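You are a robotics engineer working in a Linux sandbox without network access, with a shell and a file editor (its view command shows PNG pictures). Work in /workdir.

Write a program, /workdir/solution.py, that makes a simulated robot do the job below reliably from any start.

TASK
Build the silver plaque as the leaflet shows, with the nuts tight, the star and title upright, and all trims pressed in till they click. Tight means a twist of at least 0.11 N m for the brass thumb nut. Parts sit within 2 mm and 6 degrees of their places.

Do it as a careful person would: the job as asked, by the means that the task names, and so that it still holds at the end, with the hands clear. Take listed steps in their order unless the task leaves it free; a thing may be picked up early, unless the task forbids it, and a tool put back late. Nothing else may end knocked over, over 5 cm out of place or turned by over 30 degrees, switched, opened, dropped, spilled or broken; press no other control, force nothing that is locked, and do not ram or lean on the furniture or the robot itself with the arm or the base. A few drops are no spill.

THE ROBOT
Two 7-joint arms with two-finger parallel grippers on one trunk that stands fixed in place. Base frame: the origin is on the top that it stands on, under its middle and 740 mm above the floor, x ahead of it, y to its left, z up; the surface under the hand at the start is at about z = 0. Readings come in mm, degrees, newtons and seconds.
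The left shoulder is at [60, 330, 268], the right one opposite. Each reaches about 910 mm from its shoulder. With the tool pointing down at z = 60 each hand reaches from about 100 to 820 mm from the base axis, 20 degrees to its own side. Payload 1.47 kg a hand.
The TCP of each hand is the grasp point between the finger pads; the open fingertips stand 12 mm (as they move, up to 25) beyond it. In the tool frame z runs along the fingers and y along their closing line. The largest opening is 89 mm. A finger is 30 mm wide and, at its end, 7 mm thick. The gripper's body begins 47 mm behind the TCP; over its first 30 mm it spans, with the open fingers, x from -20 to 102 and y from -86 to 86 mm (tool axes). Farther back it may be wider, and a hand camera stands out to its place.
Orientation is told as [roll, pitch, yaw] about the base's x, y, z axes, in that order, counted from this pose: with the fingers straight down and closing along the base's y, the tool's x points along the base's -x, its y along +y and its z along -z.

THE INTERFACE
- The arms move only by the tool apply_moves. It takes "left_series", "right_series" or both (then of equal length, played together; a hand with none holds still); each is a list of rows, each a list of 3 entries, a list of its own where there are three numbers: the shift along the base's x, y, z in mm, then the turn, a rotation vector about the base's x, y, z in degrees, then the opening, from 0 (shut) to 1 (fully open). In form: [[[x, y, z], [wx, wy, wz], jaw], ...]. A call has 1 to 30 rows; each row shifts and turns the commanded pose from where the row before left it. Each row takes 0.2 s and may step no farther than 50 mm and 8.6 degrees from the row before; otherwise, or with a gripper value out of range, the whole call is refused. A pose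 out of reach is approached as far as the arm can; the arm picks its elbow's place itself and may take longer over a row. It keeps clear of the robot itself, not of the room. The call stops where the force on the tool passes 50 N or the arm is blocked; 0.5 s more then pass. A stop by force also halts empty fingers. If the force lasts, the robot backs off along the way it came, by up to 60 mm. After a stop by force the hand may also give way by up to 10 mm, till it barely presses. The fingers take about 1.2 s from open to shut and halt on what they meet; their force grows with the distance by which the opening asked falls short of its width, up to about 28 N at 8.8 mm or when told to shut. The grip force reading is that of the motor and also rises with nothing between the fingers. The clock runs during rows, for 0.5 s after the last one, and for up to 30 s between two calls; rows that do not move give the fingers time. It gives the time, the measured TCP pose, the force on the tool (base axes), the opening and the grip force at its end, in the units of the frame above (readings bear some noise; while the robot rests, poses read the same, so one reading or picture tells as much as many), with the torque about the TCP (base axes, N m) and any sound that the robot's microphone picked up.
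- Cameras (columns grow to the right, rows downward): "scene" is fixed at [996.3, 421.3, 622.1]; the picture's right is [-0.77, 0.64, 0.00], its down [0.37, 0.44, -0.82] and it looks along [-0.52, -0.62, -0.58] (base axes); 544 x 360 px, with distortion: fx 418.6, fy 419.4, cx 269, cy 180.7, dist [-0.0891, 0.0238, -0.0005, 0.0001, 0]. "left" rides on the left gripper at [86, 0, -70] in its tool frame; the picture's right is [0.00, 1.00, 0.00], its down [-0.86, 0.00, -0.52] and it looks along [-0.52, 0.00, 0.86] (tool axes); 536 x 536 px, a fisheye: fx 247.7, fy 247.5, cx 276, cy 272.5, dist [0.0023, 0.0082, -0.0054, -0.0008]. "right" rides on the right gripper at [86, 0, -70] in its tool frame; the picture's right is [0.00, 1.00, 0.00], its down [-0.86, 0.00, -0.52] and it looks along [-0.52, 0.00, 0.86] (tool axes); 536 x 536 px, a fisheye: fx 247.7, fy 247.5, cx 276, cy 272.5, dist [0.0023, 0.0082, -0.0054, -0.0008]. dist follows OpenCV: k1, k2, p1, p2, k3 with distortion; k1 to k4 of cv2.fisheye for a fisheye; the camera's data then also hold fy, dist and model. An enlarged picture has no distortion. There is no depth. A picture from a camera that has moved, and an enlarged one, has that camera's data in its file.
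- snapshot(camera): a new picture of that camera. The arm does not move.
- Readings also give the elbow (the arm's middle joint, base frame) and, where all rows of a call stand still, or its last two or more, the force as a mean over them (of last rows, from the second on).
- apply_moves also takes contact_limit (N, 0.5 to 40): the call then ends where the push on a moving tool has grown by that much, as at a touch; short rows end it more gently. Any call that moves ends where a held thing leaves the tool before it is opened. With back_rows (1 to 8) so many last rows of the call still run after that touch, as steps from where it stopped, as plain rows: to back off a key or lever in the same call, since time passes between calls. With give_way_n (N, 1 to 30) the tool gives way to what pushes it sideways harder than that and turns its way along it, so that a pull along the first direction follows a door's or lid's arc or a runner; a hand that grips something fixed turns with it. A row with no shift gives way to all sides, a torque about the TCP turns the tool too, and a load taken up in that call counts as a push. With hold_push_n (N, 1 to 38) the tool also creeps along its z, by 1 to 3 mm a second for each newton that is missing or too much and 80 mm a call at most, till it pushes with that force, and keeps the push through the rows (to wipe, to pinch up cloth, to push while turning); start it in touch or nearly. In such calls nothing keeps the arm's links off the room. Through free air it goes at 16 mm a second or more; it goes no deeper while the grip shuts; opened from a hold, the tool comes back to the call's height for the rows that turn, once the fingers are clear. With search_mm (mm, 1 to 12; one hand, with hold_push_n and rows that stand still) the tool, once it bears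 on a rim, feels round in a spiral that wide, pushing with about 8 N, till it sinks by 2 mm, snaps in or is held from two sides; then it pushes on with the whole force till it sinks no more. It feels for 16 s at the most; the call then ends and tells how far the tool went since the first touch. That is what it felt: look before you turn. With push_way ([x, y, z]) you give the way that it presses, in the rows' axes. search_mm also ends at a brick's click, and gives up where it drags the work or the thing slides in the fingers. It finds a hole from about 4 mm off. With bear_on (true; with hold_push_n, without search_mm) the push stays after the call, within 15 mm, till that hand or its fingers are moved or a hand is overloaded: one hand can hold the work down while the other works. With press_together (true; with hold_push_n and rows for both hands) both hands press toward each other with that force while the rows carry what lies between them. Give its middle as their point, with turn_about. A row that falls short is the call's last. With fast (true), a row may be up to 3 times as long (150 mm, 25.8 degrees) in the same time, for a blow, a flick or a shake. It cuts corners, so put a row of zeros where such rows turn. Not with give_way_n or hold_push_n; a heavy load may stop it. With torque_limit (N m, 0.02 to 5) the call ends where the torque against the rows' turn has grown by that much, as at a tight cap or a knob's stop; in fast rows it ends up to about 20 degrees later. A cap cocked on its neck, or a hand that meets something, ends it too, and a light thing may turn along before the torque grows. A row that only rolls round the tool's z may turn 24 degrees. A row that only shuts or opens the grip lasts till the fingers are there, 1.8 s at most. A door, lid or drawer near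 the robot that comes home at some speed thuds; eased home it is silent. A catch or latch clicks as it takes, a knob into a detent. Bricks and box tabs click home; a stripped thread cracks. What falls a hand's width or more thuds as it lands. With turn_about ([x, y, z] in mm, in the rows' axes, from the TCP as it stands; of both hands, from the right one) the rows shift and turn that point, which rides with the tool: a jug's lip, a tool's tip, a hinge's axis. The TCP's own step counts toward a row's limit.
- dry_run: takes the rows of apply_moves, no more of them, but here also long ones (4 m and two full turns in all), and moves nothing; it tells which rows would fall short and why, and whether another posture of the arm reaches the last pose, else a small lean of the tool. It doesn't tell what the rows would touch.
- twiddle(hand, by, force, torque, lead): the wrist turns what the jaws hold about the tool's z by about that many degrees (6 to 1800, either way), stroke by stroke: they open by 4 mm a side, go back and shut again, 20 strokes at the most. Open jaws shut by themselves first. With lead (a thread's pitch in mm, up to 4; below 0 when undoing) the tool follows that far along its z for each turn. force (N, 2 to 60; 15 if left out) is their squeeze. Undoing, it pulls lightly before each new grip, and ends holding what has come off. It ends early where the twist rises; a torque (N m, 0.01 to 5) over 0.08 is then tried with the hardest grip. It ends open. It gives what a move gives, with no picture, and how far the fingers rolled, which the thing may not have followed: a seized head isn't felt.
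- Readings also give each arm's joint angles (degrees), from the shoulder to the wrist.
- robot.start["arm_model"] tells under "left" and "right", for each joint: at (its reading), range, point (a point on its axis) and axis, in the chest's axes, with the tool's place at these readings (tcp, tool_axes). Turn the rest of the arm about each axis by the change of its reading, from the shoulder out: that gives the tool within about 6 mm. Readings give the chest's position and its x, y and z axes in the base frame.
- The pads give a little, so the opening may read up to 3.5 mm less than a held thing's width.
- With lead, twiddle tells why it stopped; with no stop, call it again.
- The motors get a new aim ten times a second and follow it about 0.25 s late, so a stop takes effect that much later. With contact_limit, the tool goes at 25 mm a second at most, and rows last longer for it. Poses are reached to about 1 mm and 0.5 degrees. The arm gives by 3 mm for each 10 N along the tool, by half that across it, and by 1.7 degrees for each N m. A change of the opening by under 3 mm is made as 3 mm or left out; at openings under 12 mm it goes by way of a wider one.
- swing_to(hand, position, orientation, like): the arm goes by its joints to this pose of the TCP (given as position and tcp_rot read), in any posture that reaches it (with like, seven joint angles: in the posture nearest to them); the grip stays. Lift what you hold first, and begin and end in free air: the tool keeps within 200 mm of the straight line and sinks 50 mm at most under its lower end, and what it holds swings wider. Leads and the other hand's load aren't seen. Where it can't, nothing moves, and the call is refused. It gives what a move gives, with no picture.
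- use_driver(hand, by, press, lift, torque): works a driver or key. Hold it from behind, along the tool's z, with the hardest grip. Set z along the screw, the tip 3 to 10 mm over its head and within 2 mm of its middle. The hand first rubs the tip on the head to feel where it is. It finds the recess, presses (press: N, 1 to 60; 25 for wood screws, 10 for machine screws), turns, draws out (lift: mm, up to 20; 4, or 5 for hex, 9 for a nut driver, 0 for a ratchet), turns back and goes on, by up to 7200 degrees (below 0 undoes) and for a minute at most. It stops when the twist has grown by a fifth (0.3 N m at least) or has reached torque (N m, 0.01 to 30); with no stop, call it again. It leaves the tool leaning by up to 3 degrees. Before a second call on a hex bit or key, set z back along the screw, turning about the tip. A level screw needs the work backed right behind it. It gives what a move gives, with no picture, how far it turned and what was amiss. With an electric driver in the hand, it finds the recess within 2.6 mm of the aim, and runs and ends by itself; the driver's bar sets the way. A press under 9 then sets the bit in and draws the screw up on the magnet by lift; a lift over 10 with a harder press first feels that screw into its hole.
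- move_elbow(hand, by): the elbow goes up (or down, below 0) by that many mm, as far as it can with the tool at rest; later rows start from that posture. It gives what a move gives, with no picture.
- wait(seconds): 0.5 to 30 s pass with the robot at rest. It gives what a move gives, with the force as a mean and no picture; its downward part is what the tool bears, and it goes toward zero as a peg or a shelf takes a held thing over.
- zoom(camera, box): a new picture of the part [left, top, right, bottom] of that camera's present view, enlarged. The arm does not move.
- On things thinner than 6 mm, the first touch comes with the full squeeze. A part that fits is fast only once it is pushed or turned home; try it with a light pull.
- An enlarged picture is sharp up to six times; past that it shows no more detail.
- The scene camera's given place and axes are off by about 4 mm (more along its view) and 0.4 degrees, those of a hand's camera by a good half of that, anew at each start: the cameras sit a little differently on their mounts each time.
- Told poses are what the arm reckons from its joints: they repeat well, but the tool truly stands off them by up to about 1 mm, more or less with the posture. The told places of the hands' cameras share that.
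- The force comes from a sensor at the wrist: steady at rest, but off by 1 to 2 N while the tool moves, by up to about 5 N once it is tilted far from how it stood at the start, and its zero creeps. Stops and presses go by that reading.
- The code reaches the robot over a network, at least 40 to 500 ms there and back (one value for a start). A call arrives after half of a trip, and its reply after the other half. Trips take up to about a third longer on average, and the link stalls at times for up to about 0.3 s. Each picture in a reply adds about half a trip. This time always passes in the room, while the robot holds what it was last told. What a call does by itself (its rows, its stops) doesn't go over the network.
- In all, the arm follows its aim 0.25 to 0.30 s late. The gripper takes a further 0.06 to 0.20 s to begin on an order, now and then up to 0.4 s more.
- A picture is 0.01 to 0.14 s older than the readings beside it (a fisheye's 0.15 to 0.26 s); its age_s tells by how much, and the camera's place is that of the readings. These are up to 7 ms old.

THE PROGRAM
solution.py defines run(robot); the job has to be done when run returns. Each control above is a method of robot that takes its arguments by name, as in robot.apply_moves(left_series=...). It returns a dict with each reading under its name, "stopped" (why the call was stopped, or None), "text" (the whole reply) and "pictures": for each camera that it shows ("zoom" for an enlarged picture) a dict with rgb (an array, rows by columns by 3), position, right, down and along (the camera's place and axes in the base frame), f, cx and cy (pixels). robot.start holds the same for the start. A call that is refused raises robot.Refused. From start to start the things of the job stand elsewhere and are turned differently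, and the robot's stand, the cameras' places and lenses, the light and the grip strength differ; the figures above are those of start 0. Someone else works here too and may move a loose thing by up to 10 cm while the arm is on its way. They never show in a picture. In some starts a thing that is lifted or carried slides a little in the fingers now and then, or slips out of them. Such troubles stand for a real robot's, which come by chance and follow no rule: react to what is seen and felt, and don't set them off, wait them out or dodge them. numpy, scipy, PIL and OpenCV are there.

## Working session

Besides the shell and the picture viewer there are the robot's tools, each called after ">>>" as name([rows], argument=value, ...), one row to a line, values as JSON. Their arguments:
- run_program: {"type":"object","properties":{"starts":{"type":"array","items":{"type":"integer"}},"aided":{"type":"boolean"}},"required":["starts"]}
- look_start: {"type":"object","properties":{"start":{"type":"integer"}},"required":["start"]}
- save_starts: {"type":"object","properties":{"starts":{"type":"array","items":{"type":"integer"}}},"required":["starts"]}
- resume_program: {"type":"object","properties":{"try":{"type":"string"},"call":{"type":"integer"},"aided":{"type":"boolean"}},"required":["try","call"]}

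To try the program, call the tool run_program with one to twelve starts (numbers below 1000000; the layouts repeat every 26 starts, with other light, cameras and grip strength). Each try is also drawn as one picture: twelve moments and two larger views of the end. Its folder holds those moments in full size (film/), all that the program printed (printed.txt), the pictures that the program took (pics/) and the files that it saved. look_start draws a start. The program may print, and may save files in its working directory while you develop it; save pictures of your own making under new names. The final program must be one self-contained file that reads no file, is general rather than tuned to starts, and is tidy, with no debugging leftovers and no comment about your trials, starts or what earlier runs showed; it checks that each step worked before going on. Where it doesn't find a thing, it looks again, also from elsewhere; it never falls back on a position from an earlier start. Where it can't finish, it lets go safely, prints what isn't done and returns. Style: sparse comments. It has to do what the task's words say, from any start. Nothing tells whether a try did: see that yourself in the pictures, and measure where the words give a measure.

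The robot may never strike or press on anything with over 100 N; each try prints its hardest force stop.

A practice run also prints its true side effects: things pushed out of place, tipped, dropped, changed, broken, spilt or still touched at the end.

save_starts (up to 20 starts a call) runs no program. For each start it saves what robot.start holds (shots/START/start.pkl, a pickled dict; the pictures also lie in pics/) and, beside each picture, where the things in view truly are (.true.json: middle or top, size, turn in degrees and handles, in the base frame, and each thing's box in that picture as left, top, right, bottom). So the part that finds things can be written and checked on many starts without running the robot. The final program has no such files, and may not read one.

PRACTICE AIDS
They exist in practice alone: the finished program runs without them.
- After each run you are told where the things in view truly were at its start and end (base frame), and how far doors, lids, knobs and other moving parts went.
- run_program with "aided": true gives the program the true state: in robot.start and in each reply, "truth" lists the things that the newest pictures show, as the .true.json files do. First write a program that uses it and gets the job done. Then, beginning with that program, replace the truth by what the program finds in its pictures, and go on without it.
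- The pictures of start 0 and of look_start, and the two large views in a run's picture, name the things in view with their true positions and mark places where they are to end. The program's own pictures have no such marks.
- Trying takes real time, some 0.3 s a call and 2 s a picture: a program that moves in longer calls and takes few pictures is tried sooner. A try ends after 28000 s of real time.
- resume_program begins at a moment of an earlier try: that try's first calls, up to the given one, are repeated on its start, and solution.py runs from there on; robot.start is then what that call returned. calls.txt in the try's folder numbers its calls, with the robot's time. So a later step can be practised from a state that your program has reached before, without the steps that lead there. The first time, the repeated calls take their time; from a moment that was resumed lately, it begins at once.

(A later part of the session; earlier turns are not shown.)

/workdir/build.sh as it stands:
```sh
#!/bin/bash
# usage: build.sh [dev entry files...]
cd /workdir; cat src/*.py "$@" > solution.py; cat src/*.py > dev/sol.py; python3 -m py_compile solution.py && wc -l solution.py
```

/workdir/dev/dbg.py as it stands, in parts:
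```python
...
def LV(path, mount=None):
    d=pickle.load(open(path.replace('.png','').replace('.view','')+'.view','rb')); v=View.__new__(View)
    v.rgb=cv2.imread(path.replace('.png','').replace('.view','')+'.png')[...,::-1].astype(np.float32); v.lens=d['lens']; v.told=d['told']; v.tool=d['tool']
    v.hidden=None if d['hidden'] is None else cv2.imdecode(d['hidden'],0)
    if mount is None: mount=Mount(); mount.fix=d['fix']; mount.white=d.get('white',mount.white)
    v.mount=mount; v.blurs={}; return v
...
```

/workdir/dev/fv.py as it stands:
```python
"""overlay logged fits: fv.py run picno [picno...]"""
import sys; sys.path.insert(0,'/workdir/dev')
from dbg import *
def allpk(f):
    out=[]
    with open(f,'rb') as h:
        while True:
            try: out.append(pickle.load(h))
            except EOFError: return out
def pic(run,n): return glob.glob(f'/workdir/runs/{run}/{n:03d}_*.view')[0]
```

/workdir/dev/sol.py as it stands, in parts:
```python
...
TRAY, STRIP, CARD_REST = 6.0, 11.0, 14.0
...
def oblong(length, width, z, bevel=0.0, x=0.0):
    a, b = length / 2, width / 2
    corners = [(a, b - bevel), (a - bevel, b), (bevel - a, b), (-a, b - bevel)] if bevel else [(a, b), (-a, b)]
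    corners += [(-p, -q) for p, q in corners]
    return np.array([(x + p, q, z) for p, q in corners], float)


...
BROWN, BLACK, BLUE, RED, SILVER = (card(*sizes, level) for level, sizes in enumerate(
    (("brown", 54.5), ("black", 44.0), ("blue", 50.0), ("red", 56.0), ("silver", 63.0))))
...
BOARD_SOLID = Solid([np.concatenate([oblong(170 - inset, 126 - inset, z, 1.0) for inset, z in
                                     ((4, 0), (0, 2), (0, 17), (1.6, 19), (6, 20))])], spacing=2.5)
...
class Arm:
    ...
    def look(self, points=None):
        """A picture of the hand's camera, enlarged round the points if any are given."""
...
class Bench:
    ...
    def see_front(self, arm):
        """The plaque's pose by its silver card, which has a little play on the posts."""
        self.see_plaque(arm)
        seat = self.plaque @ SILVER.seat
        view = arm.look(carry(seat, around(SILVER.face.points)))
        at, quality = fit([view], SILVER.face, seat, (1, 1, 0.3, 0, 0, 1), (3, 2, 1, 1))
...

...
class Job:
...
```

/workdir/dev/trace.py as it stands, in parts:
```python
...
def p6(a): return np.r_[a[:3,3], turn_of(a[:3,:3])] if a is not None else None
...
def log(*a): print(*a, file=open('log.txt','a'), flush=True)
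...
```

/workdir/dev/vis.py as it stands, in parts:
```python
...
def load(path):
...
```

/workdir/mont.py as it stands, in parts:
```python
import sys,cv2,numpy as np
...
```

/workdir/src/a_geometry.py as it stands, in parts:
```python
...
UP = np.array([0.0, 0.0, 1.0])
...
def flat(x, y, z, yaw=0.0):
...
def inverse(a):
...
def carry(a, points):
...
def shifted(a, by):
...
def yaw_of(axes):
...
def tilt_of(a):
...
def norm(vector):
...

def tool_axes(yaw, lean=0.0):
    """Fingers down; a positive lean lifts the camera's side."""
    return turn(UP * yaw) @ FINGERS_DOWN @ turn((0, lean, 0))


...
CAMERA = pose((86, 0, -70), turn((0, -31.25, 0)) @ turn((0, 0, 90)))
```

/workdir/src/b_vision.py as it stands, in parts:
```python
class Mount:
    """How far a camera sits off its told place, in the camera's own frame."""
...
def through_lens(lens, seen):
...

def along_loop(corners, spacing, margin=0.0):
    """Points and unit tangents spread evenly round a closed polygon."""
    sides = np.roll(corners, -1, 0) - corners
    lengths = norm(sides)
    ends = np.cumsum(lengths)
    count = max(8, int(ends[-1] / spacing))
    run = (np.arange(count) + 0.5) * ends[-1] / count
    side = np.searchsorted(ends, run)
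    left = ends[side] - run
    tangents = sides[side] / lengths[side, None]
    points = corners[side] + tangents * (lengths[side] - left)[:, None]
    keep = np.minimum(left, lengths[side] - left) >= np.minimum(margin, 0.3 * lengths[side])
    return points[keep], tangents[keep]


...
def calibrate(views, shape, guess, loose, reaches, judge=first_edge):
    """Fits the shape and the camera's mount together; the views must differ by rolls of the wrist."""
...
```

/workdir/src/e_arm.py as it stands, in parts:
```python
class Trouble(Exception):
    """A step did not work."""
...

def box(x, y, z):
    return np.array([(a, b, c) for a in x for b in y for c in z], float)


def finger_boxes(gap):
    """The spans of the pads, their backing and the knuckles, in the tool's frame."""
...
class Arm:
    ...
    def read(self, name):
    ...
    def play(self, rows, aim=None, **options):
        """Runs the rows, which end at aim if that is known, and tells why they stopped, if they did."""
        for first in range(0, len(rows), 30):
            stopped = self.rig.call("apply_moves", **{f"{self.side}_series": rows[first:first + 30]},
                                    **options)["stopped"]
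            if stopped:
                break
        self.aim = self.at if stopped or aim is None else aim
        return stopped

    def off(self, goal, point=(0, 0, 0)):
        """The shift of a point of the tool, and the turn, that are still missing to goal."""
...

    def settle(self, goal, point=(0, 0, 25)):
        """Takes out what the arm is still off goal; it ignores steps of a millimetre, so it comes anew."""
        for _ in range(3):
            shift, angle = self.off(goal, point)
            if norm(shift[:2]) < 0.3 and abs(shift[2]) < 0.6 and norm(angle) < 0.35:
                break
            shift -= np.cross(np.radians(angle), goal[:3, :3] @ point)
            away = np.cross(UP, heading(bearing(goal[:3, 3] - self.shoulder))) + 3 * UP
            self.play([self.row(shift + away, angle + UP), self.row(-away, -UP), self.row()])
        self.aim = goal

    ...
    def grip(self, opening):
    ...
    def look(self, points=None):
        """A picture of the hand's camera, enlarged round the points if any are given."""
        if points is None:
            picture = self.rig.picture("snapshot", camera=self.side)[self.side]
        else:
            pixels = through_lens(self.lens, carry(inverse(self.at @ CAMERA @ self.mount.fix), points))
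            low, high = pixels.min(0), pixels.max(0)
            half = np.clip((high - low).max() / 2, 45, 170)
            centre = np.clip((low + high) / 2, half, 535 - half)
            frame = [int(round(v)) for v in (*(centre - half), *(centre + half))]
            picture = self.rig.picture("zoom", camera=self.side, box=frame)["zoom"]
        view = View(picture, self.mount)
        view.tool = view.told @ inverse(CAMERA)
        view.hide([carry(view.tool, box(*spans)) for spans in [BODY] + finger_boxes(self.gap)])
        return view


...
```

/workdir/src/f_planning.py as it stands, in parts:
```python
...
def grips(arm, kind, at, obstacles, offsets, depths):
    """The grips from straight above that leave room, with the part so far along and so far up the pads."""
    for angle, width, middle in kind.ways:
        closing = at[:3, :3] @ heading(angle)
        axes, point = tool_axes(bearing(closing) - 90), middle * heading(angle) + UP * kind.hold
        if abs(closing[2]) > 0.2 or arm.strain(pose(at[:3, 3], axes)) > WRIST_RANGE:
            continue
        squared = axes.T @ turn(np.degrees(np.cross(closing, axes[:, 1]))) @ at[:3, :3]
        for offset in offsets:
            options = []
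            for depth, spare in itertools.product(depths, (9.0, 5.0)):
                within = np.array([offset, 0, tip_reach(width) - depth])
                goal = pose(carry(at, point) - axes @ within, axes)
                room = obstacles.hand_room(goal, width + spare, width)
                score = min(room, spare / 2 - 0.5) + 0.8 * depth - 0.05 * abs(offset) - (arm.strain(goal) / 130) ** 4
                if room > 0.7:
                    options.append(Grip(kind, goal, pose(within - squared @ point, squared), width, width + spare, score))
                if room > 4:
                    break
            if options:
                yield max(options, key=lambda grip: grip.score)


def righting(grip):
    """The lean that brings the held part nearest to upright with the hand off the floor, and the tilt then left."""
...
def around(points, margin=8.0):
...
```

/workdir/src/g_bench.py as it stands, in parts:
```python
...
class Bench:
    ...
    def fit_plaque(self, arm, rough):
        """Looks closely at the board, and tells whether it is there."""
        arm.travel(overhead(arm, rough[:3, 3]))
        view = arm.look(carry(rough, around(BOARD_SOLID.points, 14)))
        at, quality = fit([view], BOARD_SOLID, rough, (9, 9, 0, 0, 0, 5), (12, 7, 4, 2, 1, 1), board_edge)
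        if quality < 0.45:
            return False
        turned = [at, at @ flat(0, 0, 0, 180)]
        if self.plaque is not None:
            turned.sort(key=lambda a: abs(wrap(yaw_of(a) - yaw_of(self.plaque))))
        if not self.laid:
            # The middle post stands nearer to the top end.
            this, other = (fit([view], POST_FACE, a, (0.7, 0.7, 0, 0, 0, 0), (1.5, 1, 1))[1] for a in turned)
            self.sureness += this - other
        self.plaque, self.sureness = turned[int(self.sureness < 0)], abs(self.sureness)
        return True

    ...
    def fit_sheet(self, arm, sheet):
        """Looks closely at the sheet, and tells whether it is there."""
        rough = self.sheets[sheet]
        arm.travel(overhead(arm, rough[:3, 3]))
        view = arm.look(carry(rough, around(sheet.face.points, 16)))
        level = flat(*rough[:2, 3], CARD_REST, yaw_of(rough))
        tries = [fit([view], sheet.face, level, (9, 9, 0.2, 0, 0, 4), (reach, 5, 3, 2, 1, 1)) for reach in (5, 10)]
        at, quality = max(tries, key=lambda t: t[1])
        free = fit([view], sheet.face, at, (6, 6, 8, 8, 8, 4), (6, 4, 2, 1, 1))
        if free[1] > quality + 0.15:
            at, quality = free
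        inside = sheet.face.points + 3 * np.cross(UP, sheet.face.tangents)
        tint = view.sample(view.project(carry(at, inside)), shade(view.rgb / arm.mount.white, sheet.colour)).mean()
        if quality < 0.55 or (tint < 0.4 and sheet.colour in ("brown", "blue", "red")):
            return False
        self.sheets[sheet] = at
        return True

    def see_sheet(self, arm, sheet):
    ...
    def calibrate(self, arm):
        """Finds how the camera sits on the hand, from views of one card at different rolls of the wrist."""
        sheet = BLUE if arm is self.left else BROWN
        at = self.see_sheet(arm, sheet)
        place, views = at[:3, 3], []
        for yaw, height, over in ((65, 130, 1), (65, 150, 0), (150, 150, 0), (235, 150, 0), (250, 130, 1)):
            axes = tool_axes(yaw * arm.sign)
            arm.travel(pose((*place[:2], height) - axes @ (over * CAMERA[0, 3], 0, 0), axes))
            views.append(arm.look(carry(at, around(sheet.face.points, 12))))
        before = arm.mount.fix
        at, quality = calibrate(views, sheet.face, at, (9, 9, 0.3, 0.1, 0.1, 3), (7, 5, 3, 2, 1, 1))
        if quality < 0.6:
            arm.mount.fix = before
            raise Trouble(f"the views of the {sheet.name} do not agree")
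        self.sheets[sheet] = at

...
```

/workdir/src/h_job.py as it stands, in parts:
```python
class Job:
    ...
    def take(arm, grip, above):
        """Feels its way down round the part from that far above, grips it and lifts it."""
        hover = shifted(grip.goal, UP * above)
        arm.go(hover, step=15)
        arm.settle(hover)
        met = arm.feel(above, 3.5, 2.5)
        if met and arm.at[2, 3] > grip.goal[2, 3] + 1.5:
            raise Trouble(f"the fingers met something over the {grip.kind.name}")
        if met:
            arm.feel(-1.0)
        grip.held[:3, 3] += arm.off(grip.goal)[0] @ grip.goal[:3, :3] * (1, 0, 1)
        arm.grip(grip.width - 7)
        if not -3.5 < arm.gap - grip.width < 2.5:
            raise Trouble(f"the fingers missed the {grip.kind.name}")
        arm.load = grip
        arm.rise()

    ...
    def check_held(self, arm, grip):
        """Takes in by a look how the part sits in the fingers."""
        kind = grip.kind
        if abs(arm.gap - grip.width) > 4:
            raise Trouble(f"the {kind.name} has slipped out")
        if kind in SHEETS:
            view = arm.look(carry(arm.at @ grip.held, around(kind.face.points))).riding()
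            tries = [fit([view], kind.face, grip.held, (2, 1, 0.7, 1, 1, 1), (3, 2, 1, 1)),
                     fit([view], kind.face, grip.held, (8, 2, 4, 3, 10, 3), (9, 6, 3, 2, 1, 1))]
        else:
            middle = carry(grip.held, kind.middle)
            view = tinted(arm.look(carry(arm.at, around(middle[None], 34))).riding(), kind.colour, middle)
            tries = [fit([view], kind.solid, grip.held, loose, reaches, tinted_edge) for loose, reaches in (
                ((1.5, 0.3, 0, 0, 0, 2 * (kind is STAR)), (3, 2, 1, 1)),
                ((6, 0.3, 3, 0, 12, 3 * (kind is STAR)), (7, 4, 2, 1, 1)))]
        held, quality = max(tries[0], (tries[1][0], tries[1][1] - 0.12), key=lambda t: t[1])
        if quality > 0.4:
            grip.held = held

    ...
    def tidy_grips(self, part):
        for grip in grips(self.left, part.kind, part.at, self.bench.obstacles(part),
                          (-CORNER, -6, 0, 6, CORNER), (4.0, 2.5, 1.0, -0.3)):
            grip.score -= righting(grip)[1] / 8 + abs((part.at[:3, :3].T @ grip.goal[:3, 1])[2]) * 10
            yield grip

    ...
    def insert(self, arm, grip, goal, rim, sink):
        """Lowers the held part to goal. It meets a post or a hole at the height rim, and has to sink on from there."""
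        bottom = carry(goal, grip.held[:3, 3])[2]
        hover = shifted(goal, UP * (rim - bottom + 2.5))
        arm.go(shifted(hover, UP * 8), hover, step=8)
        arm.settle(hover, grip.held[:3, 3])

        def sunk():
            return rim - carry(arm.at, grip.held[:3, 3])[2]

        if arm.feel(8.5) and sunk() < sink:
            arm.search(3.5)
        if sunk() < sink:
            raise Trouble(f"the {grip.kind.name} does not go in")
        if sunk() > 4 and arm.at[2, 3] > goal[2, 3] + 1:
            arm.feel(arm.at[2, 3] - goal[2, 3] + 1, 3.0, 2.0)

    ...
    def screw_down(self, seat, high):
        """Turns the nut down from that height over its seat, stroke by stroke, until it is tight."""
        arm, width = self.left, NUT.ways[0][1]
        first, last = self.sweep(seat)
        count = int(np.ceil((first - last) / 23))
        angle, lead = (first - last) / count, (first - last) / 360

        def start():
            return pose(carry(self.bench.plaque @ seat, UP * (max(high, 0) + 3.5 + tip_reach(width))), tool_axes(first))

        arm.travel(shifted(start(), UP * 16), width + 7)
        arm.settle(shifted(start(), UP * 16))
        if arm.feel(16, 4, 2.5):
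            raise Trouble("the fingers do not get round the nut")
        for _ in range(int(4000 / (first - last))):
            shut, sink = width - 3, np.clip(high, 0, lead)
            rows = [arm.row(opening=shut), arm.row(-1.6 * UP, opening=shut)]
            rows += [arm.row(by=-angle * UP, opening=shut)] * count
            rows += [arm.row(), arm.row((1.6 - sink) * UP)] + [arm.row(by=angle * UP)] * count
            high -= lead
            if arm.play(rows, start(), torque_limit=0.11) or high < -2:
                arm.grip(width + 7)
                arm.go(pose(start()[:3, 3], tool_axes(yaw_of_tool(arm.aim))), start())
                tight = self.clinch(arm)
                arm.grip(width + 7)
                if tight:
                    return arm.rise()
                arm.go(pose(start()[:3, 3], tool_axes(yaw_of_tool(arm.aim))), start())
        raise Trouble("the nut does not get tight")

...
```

```bash
cd /workdir; python3 - <<'E'
def sub(p,a,b,n=1):
    s=open(p).read(); assert s.count(a)>=1,(p,a); open(p,'w').write(s.replace(a,b) if n==0 else s.replace(a,b,n))
p='src/b_vision.py'
sub(p,"def along_loop(",'''def zoom_box(lens, seen):
    """The box of a fisheye's picture whose undistorted enlargement takes in these points."""
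    plane = np.clip(seen[:, :2] / np.maximum(seen[:, 2:], 1), (-1.0, -1.75), (1.0, 0.25))
    half = max(np.ptp(plane, axis=0).max() / 2, 0.19)
    centre = np.clip((plane.min(0) + plane.max(0)) / 2, (half - 1, half - 1.75), 1 - half)
    corners = through_lens(lens, box(centre[0] + (-half, half), centre[1] + (-half, half), [1])).reshape(2, 2, 2)
    sides = corners[0, :, 0].max(), corners[:, 0, 1].max(), corners[1, :, 0].min(), corners[:, 1, 1].min()
    return [int(np.clip(round(side), 0, 535)) for side in sides]


def along_loop(''')
sub('src/b_vision.py',"box(centre[0] + (-half, half), centre[1] + (-half, half), [1])","box(*(centre[:, None] + (-half, half)), [1])")
p='src/e_arm.py'
sub(p,'''def box(x, y, z):
    return np.array([(a, b, c) for a in x for b in y for c in z], float)


''','')
sub('src/a_geometry.py',"def tool_axes(",'''def box(x, y, z):
    return np.array([(a, b, c) for a in x for b in y for c in z], float)


def tool_axes(''')
sub(p,'''            pixels = through_lens(self.lens, carry(inverse(self.at @ CAMERA @ self.mount.fix), points))
            low, high = pixels.min(0), pixels.max(0)
            half = np.clip((high - low).max() / 2, 45, 170)
            centre = np.clip((low + high) / 2, half, 535 - half)
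            frame = [int(round(v)) for v in (*(centre - half), *(centre + half))]
''','''            frame = zoom_box(self.lens, carry(inverse(self.at @ CAMERA @ self.mount.fix), points))
''')
sub(p,"def settle(self, goal, point=(0, 0, 25)):","def settle(self, goal, within, point=(0, 0, 25)):")
sub(p,"if norm(shift[:2]) < 0.3 and abs(shift[2]) < 0.6 and norm(angle) < 0.35:","if norm(shift[:2]) < within and abs(shift[2]) < 0.4 + within and norm(angle) < 0.1 + within:")
sub(p,'''            if stopped:
                break
        self.aim = self.at if stopped or aim is None else aim
''','''            if stopped:
                break
        self.aim = self.at if stopped or aim is None else aim
        if self.load and self.gap < self.load.width - 4:
            raise Trouble(f"the {self.load.kind.name} has slipped out")
''')
p='src/h_job.py'
sub(p,"        arm.settle(hover)\n","        arm.settle(hover, 0.6)\n")
sub(p,"arm.settle(hover, grip.held[:3, 3])","arm.settle(hover, 0.35, grip.held[:3, 3])")
sub(p,"arm.settle(shifted(start(), UP * 16))","arm.settle(shifted(start(), UP * 16), 0.35)")
sub(p,'''        if abs(arm.gap - grip.width) > 4:
            raise Trouble(f"the {kind.name} has slipped out")
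''','')
sub(p,'''            grip.score -= righting(grip)[1] / 8 + abs(''','''            # A part with a flat underside falls upright by itself from a slant.
            slant = max(0, righting(grip)[1] - 24 * (part.kind.foot is None))
            grip.score -= slant / 8 + abs(''')
sub('src/f_planning.py',"- 0.05 * abs(offset)","- 0.08 * abs(offset)")
p='src/g_bench.py'
sub(p,'''(9, 9, 0, 0, 0, 5), (12, 7, 4, 2, 1, 1), board_edge)
        if quality < 0.45:
            return False
        turned = [at, at @ flat(0, 0, 0, 180)]''','''(9, 9, 2, 0, 0, 5), (12, 7, 4, 2, 1, 1), board_edge)
        if quality < 0.5 or abs(at[2, 3]) > 7:
            return False
        turned = [at, at @ flat(0, 0, 0, 180)]''')
sub(p,"self.plaque, self.sureness = turned[int(self.sureness < 0)], abs(self.sureness)","self.plaque, self.sureness = shifted(turned[int(self.sureness < 0)], -UP * at[2, 3]), abs(self.sureness)")
sub(p,"(9, 9, 0.2, 0, 0, 4), (reach, 5, 3, 2, 1, 1))","(9, 9, 2, 0, 0, 4), (reach, 5, 3, 2, 1, 1))")
sub(p,'''        self.sheets[sheet] = at
        return True
''','''        resting = tilt_of(at) < 1.5 and abs(at[2, 3] - CARD_REST) < 6.5
        self.sheets[sheet] = flat(*at[:2, 3], CARD_REST, yaw_of(at)) if resting else at
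        return True
''')
sub(p,"(9, 9, 0.3, 0.1, 0.1, 3), (7, 5, 3, 2, 1, 1))","(9, 9, 0.1, 0.1, 0.1, 3), (9, 5, 3, 2, 1, 1))")
E
./build.sh; cat > /tmp/a.py <<'E'
import sys; sys.path.insert(0,'/workdir/dev')
from fv import *
for run in ('018_start9','018_start5','018_start23'):
  fs=sorted(glob.glob(f'runs/{run}/*_calibrate.view'))
  F=[f for f in allpk(f'runs/{run}/fits.pkl') if f[1].startswith('fit_sheet')]
  for sheet,files,f in ((BLUE,fs[:5],F[2]),(BROWN,fs[5:],F[-1])):
    for zl in (0.1,3):
        m=Mount(); vs=[LV(x,m) for x in files]; a=f[3]
        at,q=calibrate(vs,sheet.face,flat(*a[:2,3],14,yaw_of(a)),(9,9,zl,.1,.1,3),(9,5,3,2,1,1)); print(run,sheet.name,zl,p6(at)[:3],round(q,3),p6(m.fix))
L=LV(pic(run,2)).lens; v=LV(pic(run,4)); P=flat(462,16,0,182)
print(zoom_box(L,carry(inverse(v.pose),carry(P,around(BOARD_SOLID.points,14)))))
E
python3 /tmp/a.py
```

```text
1728 solution.py
018_start9 blue card 0.1 [390.52 -91.45  14.01] 0.859 [ 1.03 -0.06  4.59  0.1  -0.03  0.13]
018_start9 blue card 3 [390.52 -91.44  16.9 ] 0.861 [ 1.04  1.43  2.12  0.1  -0.03  0.13]
018_start9 brown card 0.1 [ 390.95 -205.28   14.  ] 0.858 [-0.88  2.08  0.23 -0.03 -0.18  0.28]
018_start9 brown card 3 [ 390.94 -205.28   13.45] 0.858 [-0.89  1.8   0.7  -0.03 -0.18  0.28]
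018_start5 blue card 0.1 [ 391.11 -190.88   14.  ] 0.839 [-0.48  2.07  2.88  0.12 -0.15 -0.  ]
018_start5 blue card 3 [ 391.11 -190.88   13.97] 0.839 [-0.48  2.06  2.91  0.12 -0.15 -0.  ]
018_start5 brown card 0.1 [ 391.66 -305.81   14.  ] 0.852 [ 2.85 -1.77  0.81  0.    0.05  0.02]
018_start5 brown card 3 [ 391.66 -305.81   14.04] 0.852 [ 2.85 -1.75  0.78  0.    0.05  0.02]
018_start23 blue card 0.1 [ 392.05 -140.52   14.  ] 0.83 [ 0.1   1.52  0.46  0.46 -0.11 -0.24]
018_start23 blue card 3 [ 392.05 -140.52   13.85] 0.83 [ 0.1   1.44  0.59  0.46 -0.11 -0.24]
018_start23 brown card 0.1 [ 391.15 -254.74   14.  ] 0.852 [-1.08 -1.43 -0.37  0.44 -0.27  0.04]
018_start23 brown card 3 [ 391.15 -254.74   14.47] 0.852 [-1.08 -1.2  -0.77  0.43 -0.27  0.04]
[156, 36, 402, 285]
```

```bash
cd /workdir; cat > dev/full.py <<'E'
_run=run; _park=Job.park
def _park2(self,arm):
    if arm is self.left and self.bench.laid:
        try:
            P=self.bench.see_front(arm); arm.look(carry(P,around(oblong(134,90,46))))
        except Trouble: pass
    _park(self,arm)
Job.park=_park2
def run(robot):
    try: _run(robot)
    except Exception: log(_tb.format_exc()); raise
    finally: log(f'==== end after call {_C[0]} real {_time.time()-_T0:.0f}')
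E
./build.sh dev/trace.py dev/full.py
```

```text
1818 solution.py
```

>>> run_program(starts=[26,27,28,29,32,34,36,38])

```text
start 26: the program ran to its end; ended at 127 s after 85 calls; force stops 0; side effects: none; picture: runs/019_start26/film.png
truly, at the start (base frame, mm): plaque back middle [438.0, -149.0, 31.0], turned 88.0 degrees; brown window card middle [391.0, -405.0, 17.0], turned 90.0 degrees; black window card middle [549.0, -519.0, 17.0], turned 90.0 degrees; blue window card middle [391.0, -291.0, 17.0], turned 90.0 degrees; red window card middle [549.0, -405.0, 17.0], turned 90.0 degrees; silver window card middle [391.0, -519.0, 17.0], turned 90.0 degrees; mirror tile middle [549.0, -291.0, 16.0], turned 90.0 degrees; black collar middle [488.0, -2.0, 10.0], turned 175.0 degrees; black collar middle [552.0, -35.0, 4.0], turned -121.0 degrees; black collar middle [618.0, 116.0, 10.0], turned 28.0 degrees; black collar middle [555.0, 106.0, 10.0], turned 173.0 degrees; brass thumb nut middle [412.0, 47.0, 14.0], turned 167.0 degrees; brass thumb nut middle [525.0, 17.0, 14.0], turned 28.0 degrees; brass thumb nut middle [415.0, 156.0, 14.0], turned 54.0 degrees; brass thumb nut middle [551.0, 161.0, 14.0], turned -129.0 degrees; blue gem stud middle [579.0, 8.0, 14.0], turned 60.0 degrees
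truly, at the end (base frame, mm): plaque back middle [438.0, -149.0, 31.0], turned 88.0 degrees; brown window card middle [391.0, -405.0, 17.0], turned 90.0 degrees; black window card middle [549.0, -519.0, 17.0], turned 90.0 degrees; blue window card middle [391.0, -291.0, 17.0], turned 90.0 degrees; red window card middle [549.0, -405.0, 17.0], turned 90.0 degrees; silver window card middle [391.0, -519.0, 17.0], turned 90.0 degrees; mirror tile middle [549.0, -291.0, 16.0], turned 90.0 degrees; black collar middle [488.0, -2.0, 10.0], turned 175.0 degrees; black collar middle [552.0, -35.0, 4.0], turned -121.0 degrees; black collar middle [618.0, 116.0, 10.0], turned 28.0 degrees; black collar middle [555.0, 106.0, 10.0], turned 173.0 degrees; brass thumb nut middle [412.0, 47.0, 14.0], turned 167.0 degrees; brass thumb nut middle [525.0, 17.0, 14.0], turned 28.0 degrees; brass thumb nut middle [415.0, 156.0, 14.0], turned 54.0 degrees; brass thumb nut middle [551.0, 161.0, 14.0], turned -129.0 degrees; blue gem stud middle [579.0, 8.0, 14.0], turned 60.0 degrees
finding the parts: the left hand did not get to [ 362. -370.  130.]
finding the parts: the left hand did not get to [ 361. -370.  130.]
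finding the parts: the left hand did not get to [ 363. -370.  130.]
finding the parts: the left hand did not get to [ 362. -371.  130.]
finding the parts: the left hand did not get to [ 363. -370.  130.]
Not done: finding the parts, setting the small parts upright, readying the right hand, brown card, mirror tile, black card, blue card, red card, silver card, parking the right hand, collar, collar, collar, collar, nut, nut, nut, nut, title, red gem, blue gem, blue gem, star

start 27: the program ran to its end; ended at 583 s after 343 calls; force stops 0; side effects: none; picture: runs/019_start27/film.png
truly, at the start (base frame, mm): plaque back middle [414.0, -49.0, 31.0], turned -86.0 degrees; brown window card middle [391.0, -305.0, 17.0], turned 90.0 degrees; black window card middle [549.0, -419.0, 17.0], turned 90.0 degrees; blue window card middle [391.0, -191.0, 17.0], turned 90.0 degrees; red window card middle [549.0, -305.0, 17.0], turned 90.0 degrees; silver window card middle [391.0, -419.0, 17.0], turned 90.0 degrees; mirror tile middle [549.0, -191.0, 16.0], turned 90.0 degrees; black collar middle [358.0, 98.0, 10.0], turned 156.0 degrees; black collar middle [503.0, 160.0, 10.0], turned 46.0 degrees; black collar middle [381.0, 210.0, 10.0], turned 111.0 degrees; black collar middle [394.0, 347.0, 4.0], turned -154.0 degrees; brass thumb nut middle [497.0, 118.0, 14.0], turned -128.0 degrees; brass thumb nut middle [559.0, 81.0, 14.0], turned -90.0 degrees; brass thumb nut middle [616.0, 204.0, 8.0], turned -178.0 degrees; brass thumb nut middle [496.0, 197.0, 14.0], turned -37.0 degrees; blue gem stud middle [482.0, 67.0, 8.0], turned -127.0 degrees
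truly, at the end (base frame, mm): plaque back middle [410.0, -48.0, 31.0], turned -85.0 degrees; brown window card middle [410.0, -47.0, 23.0], turned -85.0 degrees; black window card middle [409.0, -48.0, 28.0], turned -85.0 degrees; blue window card middle [409.0, -48.0, 33.0], turned -85.0 degrees; red window card middle [410.0, -48.0, 38.0], turned -85.0 degrees; silver window card middle [669.0, 64.0, 3.0], turned -100.0 degrees; mirror tile middle [428.0, -45.0, 22.0], turned -175.0 degrees; black collar middle [358.0, 98.0, 10.0], turned 156.0 degrees; black collar middle [503.0, 160.0, 10.0], turned 46.0 degrees; black collar middle [381.0, 210.0, 10.0], turned 111.0 degrees; black collar middle [394.0, 347.0, 4.0], turned -154.0 degrees; brass thumb nut middle [497.0, 118.0, 14.0], turned -128.0 degrees; brass thumb nut middle [559.0, 81.0, 14.0], turned -90.0 degrees; brass thumb nut middle [616.0, 204.0, 8.0], turned -178.0 degrees; brass thumb nut middle [496.0, 197.0, 14.0], turned -37.0 degrees; blue gem stud middle [482.0, 67.0, 8.0], turned -127.0 degrees
silver card: the plaque back is not to be seen
silver card: the right hand did not get to [668. 131. 135.]
setting down: the right hand did not get to [ 430. -417.   62.]
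silver card: the right hand did not get to [666. -15. 135.]
silver card: the right hand did not get to [666. -15. 135.]
silver card: the right hand did not get to [666. -15. 135.]
Not done: silver card, parking the right hand, collar, collar, collar, collar, nut, nut, nut, nut, title, red gem, blue gem, blue gem, star

start 28: the program ran to its end; ended at 1806 s after 833 calls; force stops 0; side effects: none; picture: runs/019_start28/film.png
truly, at the start (base frame, mm): plaque back middle [399.0, -43.0, 31.0], turned 83.0 degrees; brown window card middle [391.0, -305.0, 17.0], turned 90.0 degrees; black window card middle [549.0, -419.0, 17.0], turned 90.0 degrees; blue window card middle [391.0, -191.0, 17.0], turned 90.0 degrees; red window card middle [549.0, -305.0, 17.0], turned 90.0 degrees; silver window card middle [391.0, -419.0, 17.0], turned 90.0 degrees; mirror tile middle [549.0, -191.0, 16.0], turned 90.0 degrees; black collar middle [522.0, 111.0, 10.0], turned 1.0 degrees; black collar middle [561.0, 39.0, 4.0], turned -12.0 degrees; black collar middle [607.0, 72.0, 8.0], turned -146.0 degrees; black collar middle [532.0, 259.0, 10.0], turned -118.0 degrees; brass thumb nut middle [484.0, 158.0, 14.0], turned -108.0 degrees; brass thumb nut middle [434.0, 65.0, 8.0], turned 156.0 degrees; brass thumb nut middle [585.0, 170.0, 14.0], turned 152.0 degrees; brass thumb nut middle [344.0, 280.0, 8.0], turned -131.0 degrees; blue gem stud middle [491.0, 92.0, 14.0], turned 119.0 degrees
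truly, at the end (base frame, mm): plaque back middle [406.0, -24.0, 31.0], turned 83.0 degrees; brown window card middle [406.0, -24.0, 23.0], turned 83.0 degrees; black window card middle [406.0, -23.0, 28.0], turned 83.0 degrees; blue window card middle [406.0, -23.0, 33.0], turned 83.0 degrees; red window card middle [406.0, -24.0, 38.0], turned 83.0 degrees; silver window card middle [406.0, -24.0, 43.0], turned 83.0 degrees; mirror tile middle [388.0, -22.0, 22.0], turned 173.0 degrees; black collar middle [466.0, 4.0, 50.0], turned -71.0 degrees; black collar middle [354.0, 18.0, 50.0], turned -42.0 degrees; black collar middle [345.0, -51.0, 50.0], turned 158.0 degrees; black collar middle [458.0, -66.0, 50.0], turned -119.0 degrees; brass thumb nut middle [353.0, 18.0, 62.0], turned -100.0 degrees; brass thumb nut middle [458.0, -66.0, 62.0], turned 141.0 degrees; brass thumb nut middle [345.0, -52.0, 62.0], turned 178.0 degrees; brass thumb nut middle [466.0, 4.0, 62.0], turned -83.0 degrees; blue gem stud middle [433.0, -5.0, 49.0], turned -96.0 degrees
nut: the fingers do not get round the nut
The plaque is built.

start 29: the program ran to its end; ended at 1545 s after 708 calls; force stops 0; side effects: none; picture: runs/019_start29/film.png
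truly, at the start (base frame, mm): plaque back middle [451.0, -31.0, 31.0], turned 87.0 degrees; brown window card middle [391.0, -305.0, 17.0], turned 90.0 degrees; black window card middle [549.0, -419.0, 17.0], turned 90.0 degrees; blue window card middle [391.0, -191.0, 17.0], turned 90.0 degrees; red window card middle [549.0, -305.0, 17.0], turned 90.0 degrees; silver window card middle [391.0, -419.0, 17.0], turned 90.0 degrees; mirror tile middle [549.0, -191.0, 16.0], turned 90.0 degrees; black collar middle [579.0, 54.0, 4.0], turned -134.0 degrees; black collar middle [389.0, 129.0, 10.0], turned 163.0 degrees; black collar middle [604.0, 301.0, 7.0], turned 3.0 degrees; black collar middle [496.0, 227.0, 10.0], turned -36.0 degrees; brass thumb nut middle [563.0, 126.0, 14.0], turned 60.0 degrees; brass thumb nut middle [396.0, 88.0, 14.0], turned -161.0 degrees; brass thumb nut middle [342.0, 97.0, 8.0], turned 146.0 degrees; brass thumb nut middle [538.0, 237.0, 14.0], turned -127.0 degrees; blue gem stud middle [478.0, 102.0, 14.0], turned 102.0 degrees
truly, at the end (base frame, mm): plaque back middle [458.0, -25.0, 31.0], turned 85.0 degrees; brown window card middle [458.0, -25.0, 23.0], turned 85.0 degrees; black window card middle [458.0, -24.0, 28.0], turned 85.0 degrees; blue window card middle [459.0, -25.0, 33.0], turned 85.0 degrees; red window card middle [458.0, -25.0, 38.0], turned 85.0 degrees; silver window card middle [458.0, -25.0, 43.0], turned 85.0 degrees; mirror tile middle [439.0, -23.0, 22.0], turned 175.0 degrees; black collar middle [511.0, -65.0, 50.0], turned -134.0 degrees; black collar middle [405.0, 15.0, 50.0], turned 134.0 degrees; black collar middle [399.0, -54.0, 50.0], turned -72.0 degrees; black collar middle [518.0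, 5.0, 50.0], turned -83.0 degrees; brass thumb nut middle [405.0, 15.0, 62.0], turned 119.0 degrees; brass thumb nut middle [398.0, -54.0, 62.0], turned -89.0 degrees; brass thumb nut middle [512.0, -64.0, 62.0], turned 162.0 degrees; brass thumb nut middle [518.0, 5.0, 62.0], turned -76.0 degrees; blue gem stud middle [484.0, -5.0, 49.0], turned 115.0 degrees
The plaque is built.

start 32: the program ran to its end; ended at 431 s after 292 calls; force stops 0; side effects: none; picture: runs/019_start32/film.png
truly, at the start (base frame, mm): plaque back middle [412.0, -52.0, 31.0], turned 87.0 degrees; brown window card middle [391.0, -305.0, 17.0], turned 90.0 degrees; black window card middle [549.0, -419.0, 17.0], turned 90.0 degrees; blue window card middle [391.0, -191.0, 17.0], turned 90.0 degrees; red window card middle [549.0, -305.0, 17.0], turned 90.0 degrees; silver window card middle [391.0, -419.0, 17.0], turned 90.0 degrees; mirror tile middle [549.0, -191.0, 16.0], turned 90.0 degrees; black collar middle [579.0, 33.0, 4.0], turned 33.0 degrees; black collar middle [464.0, 68.0, 7.0], turned -176.0 degrees; black collar middle [522.0, 303.0, 4.0], turned -153.0 degrees; black collar middle [394.0, 272.0, 10.0], turned 150.0 degrees; brass thumb nut middle [400.0, 123.0, 14.0], turned 137.0 degrees; brass thumb nut middle [483.0, 125.0, 14.0], turned -57.0 degrees; brass thumb nut middle [597.0, 159.0, 14.0], turned 106.0 degrees; brass thumb nut middle [596.0, 275.0, 14.0], turned 34.0 degrees; blue gem stud middle [373.0, 77.0, 14.0], turned -71.0 degrees
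truly, at the end (base frame, mm): plaque back middle [411.0, -52.0, 31.0], turned 87.0 degrees; brown window card middle [413.0, -52.0, 51.0], turned 87.0 degrees; black window card middle [549.0, -419.0, 17.0], turned 90.0 degrees; blue window card middle [390.0, -191.0, 17.0], turned 90.0 degrees; red window card middle [549.0, -305.0, 17.0], turned 90.0 degrees; silver window card middle [391.0, -419.0, 17.0], turned 90.0 degrees; mirror tile middle [549.0, -191.0, 16.0], turned 90.0 degrees; black collar middle [579.0, 33.0, 4.0], turned 33.0 degrees; black collar middle [521.0, 100.0, 10.0], turned 179.0 degrees; black collar middle [522.0, 303.0, 4.0], turned -153.0 degrees; black collar middle [394.0, 272.0, 10.0], turned 150.0 degrees; brass thumb nut middle [400.0, 123.0, 14.0], turned 137.0 degrees; brass thumb nut middle [483.0, 125.0, 14.0], turned -57.0 degrees; brass thumb nut middle [597.0, 159.0, 14.0], turned 106.0 degrees; brass thumb nut middle [596.0, 275.0, 14.0], turned 34.0 degrees; blue gem stud middle [373.0, 77.0, 14.0], turned -71.0 degrees
brown card: the brown card has slipped out
brown card: the fingers met something over the brown card
brown card: the fingers met something over the brown card
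brown card: the brown card is 24.3 mm off its height
brown card: the brown card is 24.3 mm off its height
Not done: brown card, mirror tile, black card, blue card, red card, silver card, parking the right hand, collar, collar, collar, collar, nut, nut, nut, nut, title, red gem, blue gem, blue gem, star

start 34: the program ran to its end; ended at 1475 s after 744 calls; force stops 0; side effects: none; picture: runs/019_start34/film.png
truly, at the start (base frame, mm): plaque back middle [436.0, -34.0, 31.0], turned 85.0 degrees; brown window card middle [391.0, -305.0, 17.0], turned 90.0 degrees; black window card middle [549.0, -419.0, 17.0], turned 90.0 degrees; blue window card middle [391.0, -191.0, 17.0], turned 90.0 degrees; red window card middle [549.0, -305.0, 17.0], turned 90.0 degrees; silver window card middle [391.0, -419.0, 17.0], turned 90.0 degrees; mirror tile middle [549.0, -191.0, 16.0], turned 90.0 degrees; black collar middle [499.0, 96.0, 10.0], turned -18.0 degrees; black collar middle [365.0, 96.0, 10.0], turned -59.0 degrees; black collar middle [372.0, 293.0, 10.0], turned -123.0 degrees; black collar middle [615.0, 275.0, 4.0], turned 167.0 degrees; brass thumb nut middle [553.0, 63.0, 8.0], turned 91.0 degrees; brass thumb nut middle [406.0, 146.0, 14.0], turned 48.0 degrees; brass thumb nut middle [602.0, 62.0, 9.0], turned -173.0 degrees; brass thumb nut middle [343.0, 162.0, 8.0], turned 44.0 degrees; blue gem stud middle [562.0, 110.0, 14.0], turned -64.0 degrees
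truly, at the end (base frame, mm): plaque back middle [442.0, -18.0, 31.0], turned 89.0 degrees; brown window card middle [442.0, -18.0, 23.0], turned 89.0 degrees; black window card middle [442.0, -18.0, 28.0], turned 89.0 degrees; blue window card middle [442.0, -18.0, 33.0], turned 89.0 degrees; red window card middle [442.0, -18.0, 38.0], turned 88.0 degrees; silver window card middle [442.0, -18.0, 43.0], turned 88.0 degrees; mirror tile middle [423.0, -18.0, 22.0], turned 179.0 degrees; black collar middle [500.0, 15.0, 50.0], turned -54.0 degrees; black collar middle [386.0, 18.0, 50.0], turned -85.0 degrees; black collar middle [384.0, -52.0, 50.0], turned 165.0 degrees; black collar middle [498.0, -54.0, 50.0], turned 70.0 degrees; brass thumb nut middle [500.0, 16.0, 62.0], turned -147.0 degrees; brass thumb nut middle [386.0, 18.0, 62.0], turned 129.0 degrees; brass thumb nut middle [384.0, -52.0, 62.0], turned -100.0 degrees; brass thumb nut middle [498.0, -54.0, 62.0], turned 119.0 degrees; blue gem stud middle [466.0, -41.0, 49.0], turned -156.0 degrees
collar: the collar is 8.1 mm off its height
The plaque is built.

start 36: the program ran to its end; ended at 627 s after 352 calls; force stops 0; side effects: none; picture: runs/019_start36/film.png
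truly, at the start (base frame, mm): plaque back middle [442.0, 66.0, 31.0], turned 87.0 degrees; brown window card middle [391.0, -205.0, 17.0], turned 90.0 degrees; black window card middle [549.0, -319.0, 17.0], turned 90.0 degrees; blue window card middle [391.0, -91.0, 17.0], turned 90.0 degrees; red window card middle [549.0, -205.0, 17.0], turned 90.0 degrees; silver window card middle [391.0, -319.0, 17.0], turned 90.0 degrees; mirror tile middle [549.0, -91.0, 16.0], turned 90.0 degrees; black collar middle [526.0, 209.0, 10.0], turned 83.0 degrees; black collar middle [513.0, 253.0, 10.0], turned -47.0 degrees; black collar middle [533.0, 405.0, 4.0], turned 135.0 degrees; black collar middle [379.0, 343.0, 10.0], turned 65.0 degrees; brass thumb nut middle [579.0, 155.0, 8.0], turned 157.0 degrees; brass thumb nut middle [480.0, 162.0, 9.0], turned 173.0 degrees; brass thumb nut middle [551.0, 324.0, 14.0], turned 16.0 degrees; brass thumb nut middle [576.0, 367.0, 14.0], turned 32.0 degrees; blue gem stud middle [362.0, 141.0, 7.0], turned 13.0 degrees
truly, at the end (base frame, mm): plaque back middle [442.0, 65.0, 31.0], turned 87.0 degrees; brown window card middle [442.0, 65.0, 23.0], turned 87.0 degrees; black window card middle [434.0, -76.0, 22.0], turned 90.0 degrees; blue window card middle [391.0, -91.0, 17.0], turned 90.0 degrees; red window card middle [549.0, -205.0, 17.0], turned 90.0 degrees; silver window card middle [391.0, -319.0, 17.0], turned 90.0 degrees; mirror tile middle [423.0, 66.0, 22.0], turned 87.0 degrees; black collar middle [526.0, 209.0, 10.0], turned 83.0 degrees; black collar middle [513.0, 253.0, 10.0], turned -47.0 degrees; black collar middle [533.0, 405.0, 4.0], turned 135.0 degrees; black collar middle [379.0, 343.0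, 10.0], turned 65.0 degrees; brass thumb nut middle [579.0, 155.0, 8.0], turned 157.0 degrees; brass thumb nut middle [399.0, 203.0, 14.0], turned 154.0 degrees; brass thumb nut middle [551.0, 324.0, 14.0], turned 16.0 degrees; brass thumb nut middle [576.0, 367.0, 14.0], turned 32.0 degrees; blue gem stud middle [400.0, 250.0, 14.0], turned 116.0 degrees
black card: the black card has slipped out
black card: the fingers met something over the black card
black card: the fingers met something over the black card
black card: the fingers met something over the black card
black card: the fingers met something over the black card
Not done: black card, blue card, red card, silver card, parking the right hand, collar, collar, collar, collar, nut, nut, nut, nut, title, red gem, blue gem, blue gem, star

start 38: the program ran to its end; ended at 529 s after 296 calls; force stops 0; side effects: none; picture: runs/019_start38/film.png
truly, at the start (base frame, mm): plaque back middle [404.0, 71.0, 31.0], turned 88.0 degrees; brown window card middle [391.0, -205.0, 17.0], turned 90.0 degrees; black window card middle [549.0, -319.0, 17.0], turned 90.0 degrees; blue window card middle [391.0, -91.0, 17.0], turned 90.0 degrees; red window card middle [549.0, -205.0, 17.0], turned 90.0 degrees; silver window card middle [391.0, -319.0, 17.0], turned 90.0 degrees; mirror tile middle [549.0, -91.0, 16.0], turned 90.0 degrees; black collar middle [414.0, 222.0, 10.0], turned -118.0 degrees; black collar middle [493.0, 245.0, 10.0], turned -98.0 degrees; black collar middle [369.0, 343.0, 10.0], turned 20.0 degrees; black collar middle [585.0, 174.0, 8.0], turned 56.0 degrees; brass thumb nut middle [527.0, 169.0, 8.0], turned -62.0 degrees; brass thumb nut middle [477.0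, 204.0, 14.0], turned 67.0 degrees; brass thumb nut middle [551.0, 391.0, 14.0], turned 108.0 degrees; brass thumb nut middle [480.0, 300.0, 14.0], turned 64.0 degrees; blue gem stud middle [461.0, 166.0, 8.0], turned -102.0 degrees
truly, at the end (base frame, mm): plaque back middle [403.0, 71.0, 31.0], turned 88.0 degrees; brown window card middle [403.0, 70.0, 23.0], turned 88.0 degrees; black window card middle [549.0, -319.0, 17.0], turned 90.0 degrees; blue window card middle [391.0, -91.0, 17.0], turned 90.0 degrees; red window card middle [549.0, -205.0, 17.0], turned 90.0 degrees; silver window card middle [391.0, -319.0, 17.0], turned 90.0 degrees; mirror tile middle [445.0, -21.0, 12.0], turned 82.0 degrees; black collar middle [414.0, 222.0, 10.0], turned -118.0 degrees; black collar middle [493.0, 245.0, 10.0], turned -98.0 degrees; black collar middle [369.0, 343.0, 10.0], turned 20.0 degrees; black collar middle [563.0, 273.0, 10.0], turned 63.0 degrees; brass thumb nut middle [527.0, 169.0, 8.0], turned -62.0 degrees; brass thumb nut middle [477.0, 204.0, 14.0], turned 67.0 degrees; brass thumb nut middle [551.0, 391.0, 14.0], turned 108.0 degrees; brass thumb nut middle [480.0, 300.0, 14.0], turned 64.0 degrees; blue gem stud middle [461.0, 166.0, 8.0], turned -102.0 degrees
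mirror tile: the mirror tile has slipped out
mirror tile: the fingers met something over the mirror tile
mirror tile: the fingers met something over the mirror tile
mirror tile: the fingers met something over the mirror tile
mirror tile: the fingers met something over the mirror tile
Not done: mirror tile, black card, blue card, red card, silver card, parking the right hand, collar, collar, collar, collar, nut, nut, nut, nut, title, red gem, blue gem, blue gem, star
```

```bash
cd /workdir; for s in 28 29 34; do grep '====' runs/019_start$s/log.txt | awk '{printf "%s:%s/%s ", $3, $(NF-2), $NF}'; echo; done; python3 mont.py 3 536 $(for s in 28 29 34; do ls runs/019_start$s/*_park2.png | tail -1; done); tail -5 runs/019_start28/printed.txt; ls runs/019_start28 | grep -v '^[0-9]'
```

```text
0:0/0 1:113/272 2:229/573 3:242/595 4:264/650 5:285/712 6:309/785 7:331/848 8:352/915 9:374/1001 10:375/1004 11:396/1107 12:417/1185 13:435/1281 14:454/1379 15:498/2103 16:563/2833 17:615/3317 18:663/3762 19:700/4060 20:738/4385 21:769/4524 22:798/4643 23:828/4788 after:833/4798 
0:0/0 1:107/250 2:124/304 3:137/328 4:160/390 5:179/443 6:201/500 7:223/541 8:247/616 9:268/706 10:269/710 11:290/855 12:308/965 13:329/1075 14:347/1233 15:391/1972 16:438/2473 17:482/2977 18:530/3484 19:585/3849 20:617/4005 21:648/4137 22:681/4261 23:703/4350 after:708/4360 
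0:0/0 1:107/231 2:142/317 3:155/339 4:179/394 5:198/442 6:217/485 7:236/518 8:256/568 9:282/1017 10:283/1020 11:325/1498 12:354/1650 13:377/1989 14:401/2340 15:446/3300 16:497/3910 17:541/4368 18:589/4836 19:624/5005 20:655/5165 21:685/5276 22:714/5365 23:739/5521 after:744/5531 
nut: the fingers do not get round the nut
The plaque is built.
calls.txt
film
film.png
fits.pkl
locs.pkl
log.txt
pics
printed.txt
solution.py
state00.pkl
state01.pkl
state02.pkl
state03.pkl
state04.pkl
state05.pkl
state06.pkl
state07.pkl
state08.pkl
state09.pkl
state10.pkl
state11.pkl
state12.pkl
state13.pkl
state14.pkl
state15.pkl
state16.pkl
state17.pkl
state18.pkl
state19.pkl
state20.pkl
state21.pkl
state22.pkl
state23.pklls: cannot access 'runs/019_start28/*_park2.png': No such file or directory
ls: cannot access 'runs/019_start29/*_park2.png': No such file or directory
ls: cannot access 'runs/019_start34/*_park2.png': No such file or directory
Traceback (most recent call last):
  File "/workdir/mont.py", line 16, in <module>
    cols=int(sys.argv[1]); size=int(sys.argv[2]); mont('/workdir/v/a.png',sys.argv[3:],cols,size or None)
                                                  ~~~~^^^^^^^^^^^^^^^^^^^^^^^^^^^^^^^^^^^^^^^^^^^^^^^^^^^
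  File "/workdir/mont.py", line 10, in mont
    H=max(i.shape[0] for i in g); W=max(i.shape[1] for i in g)
ValueError: max() iterable argument is empty
```

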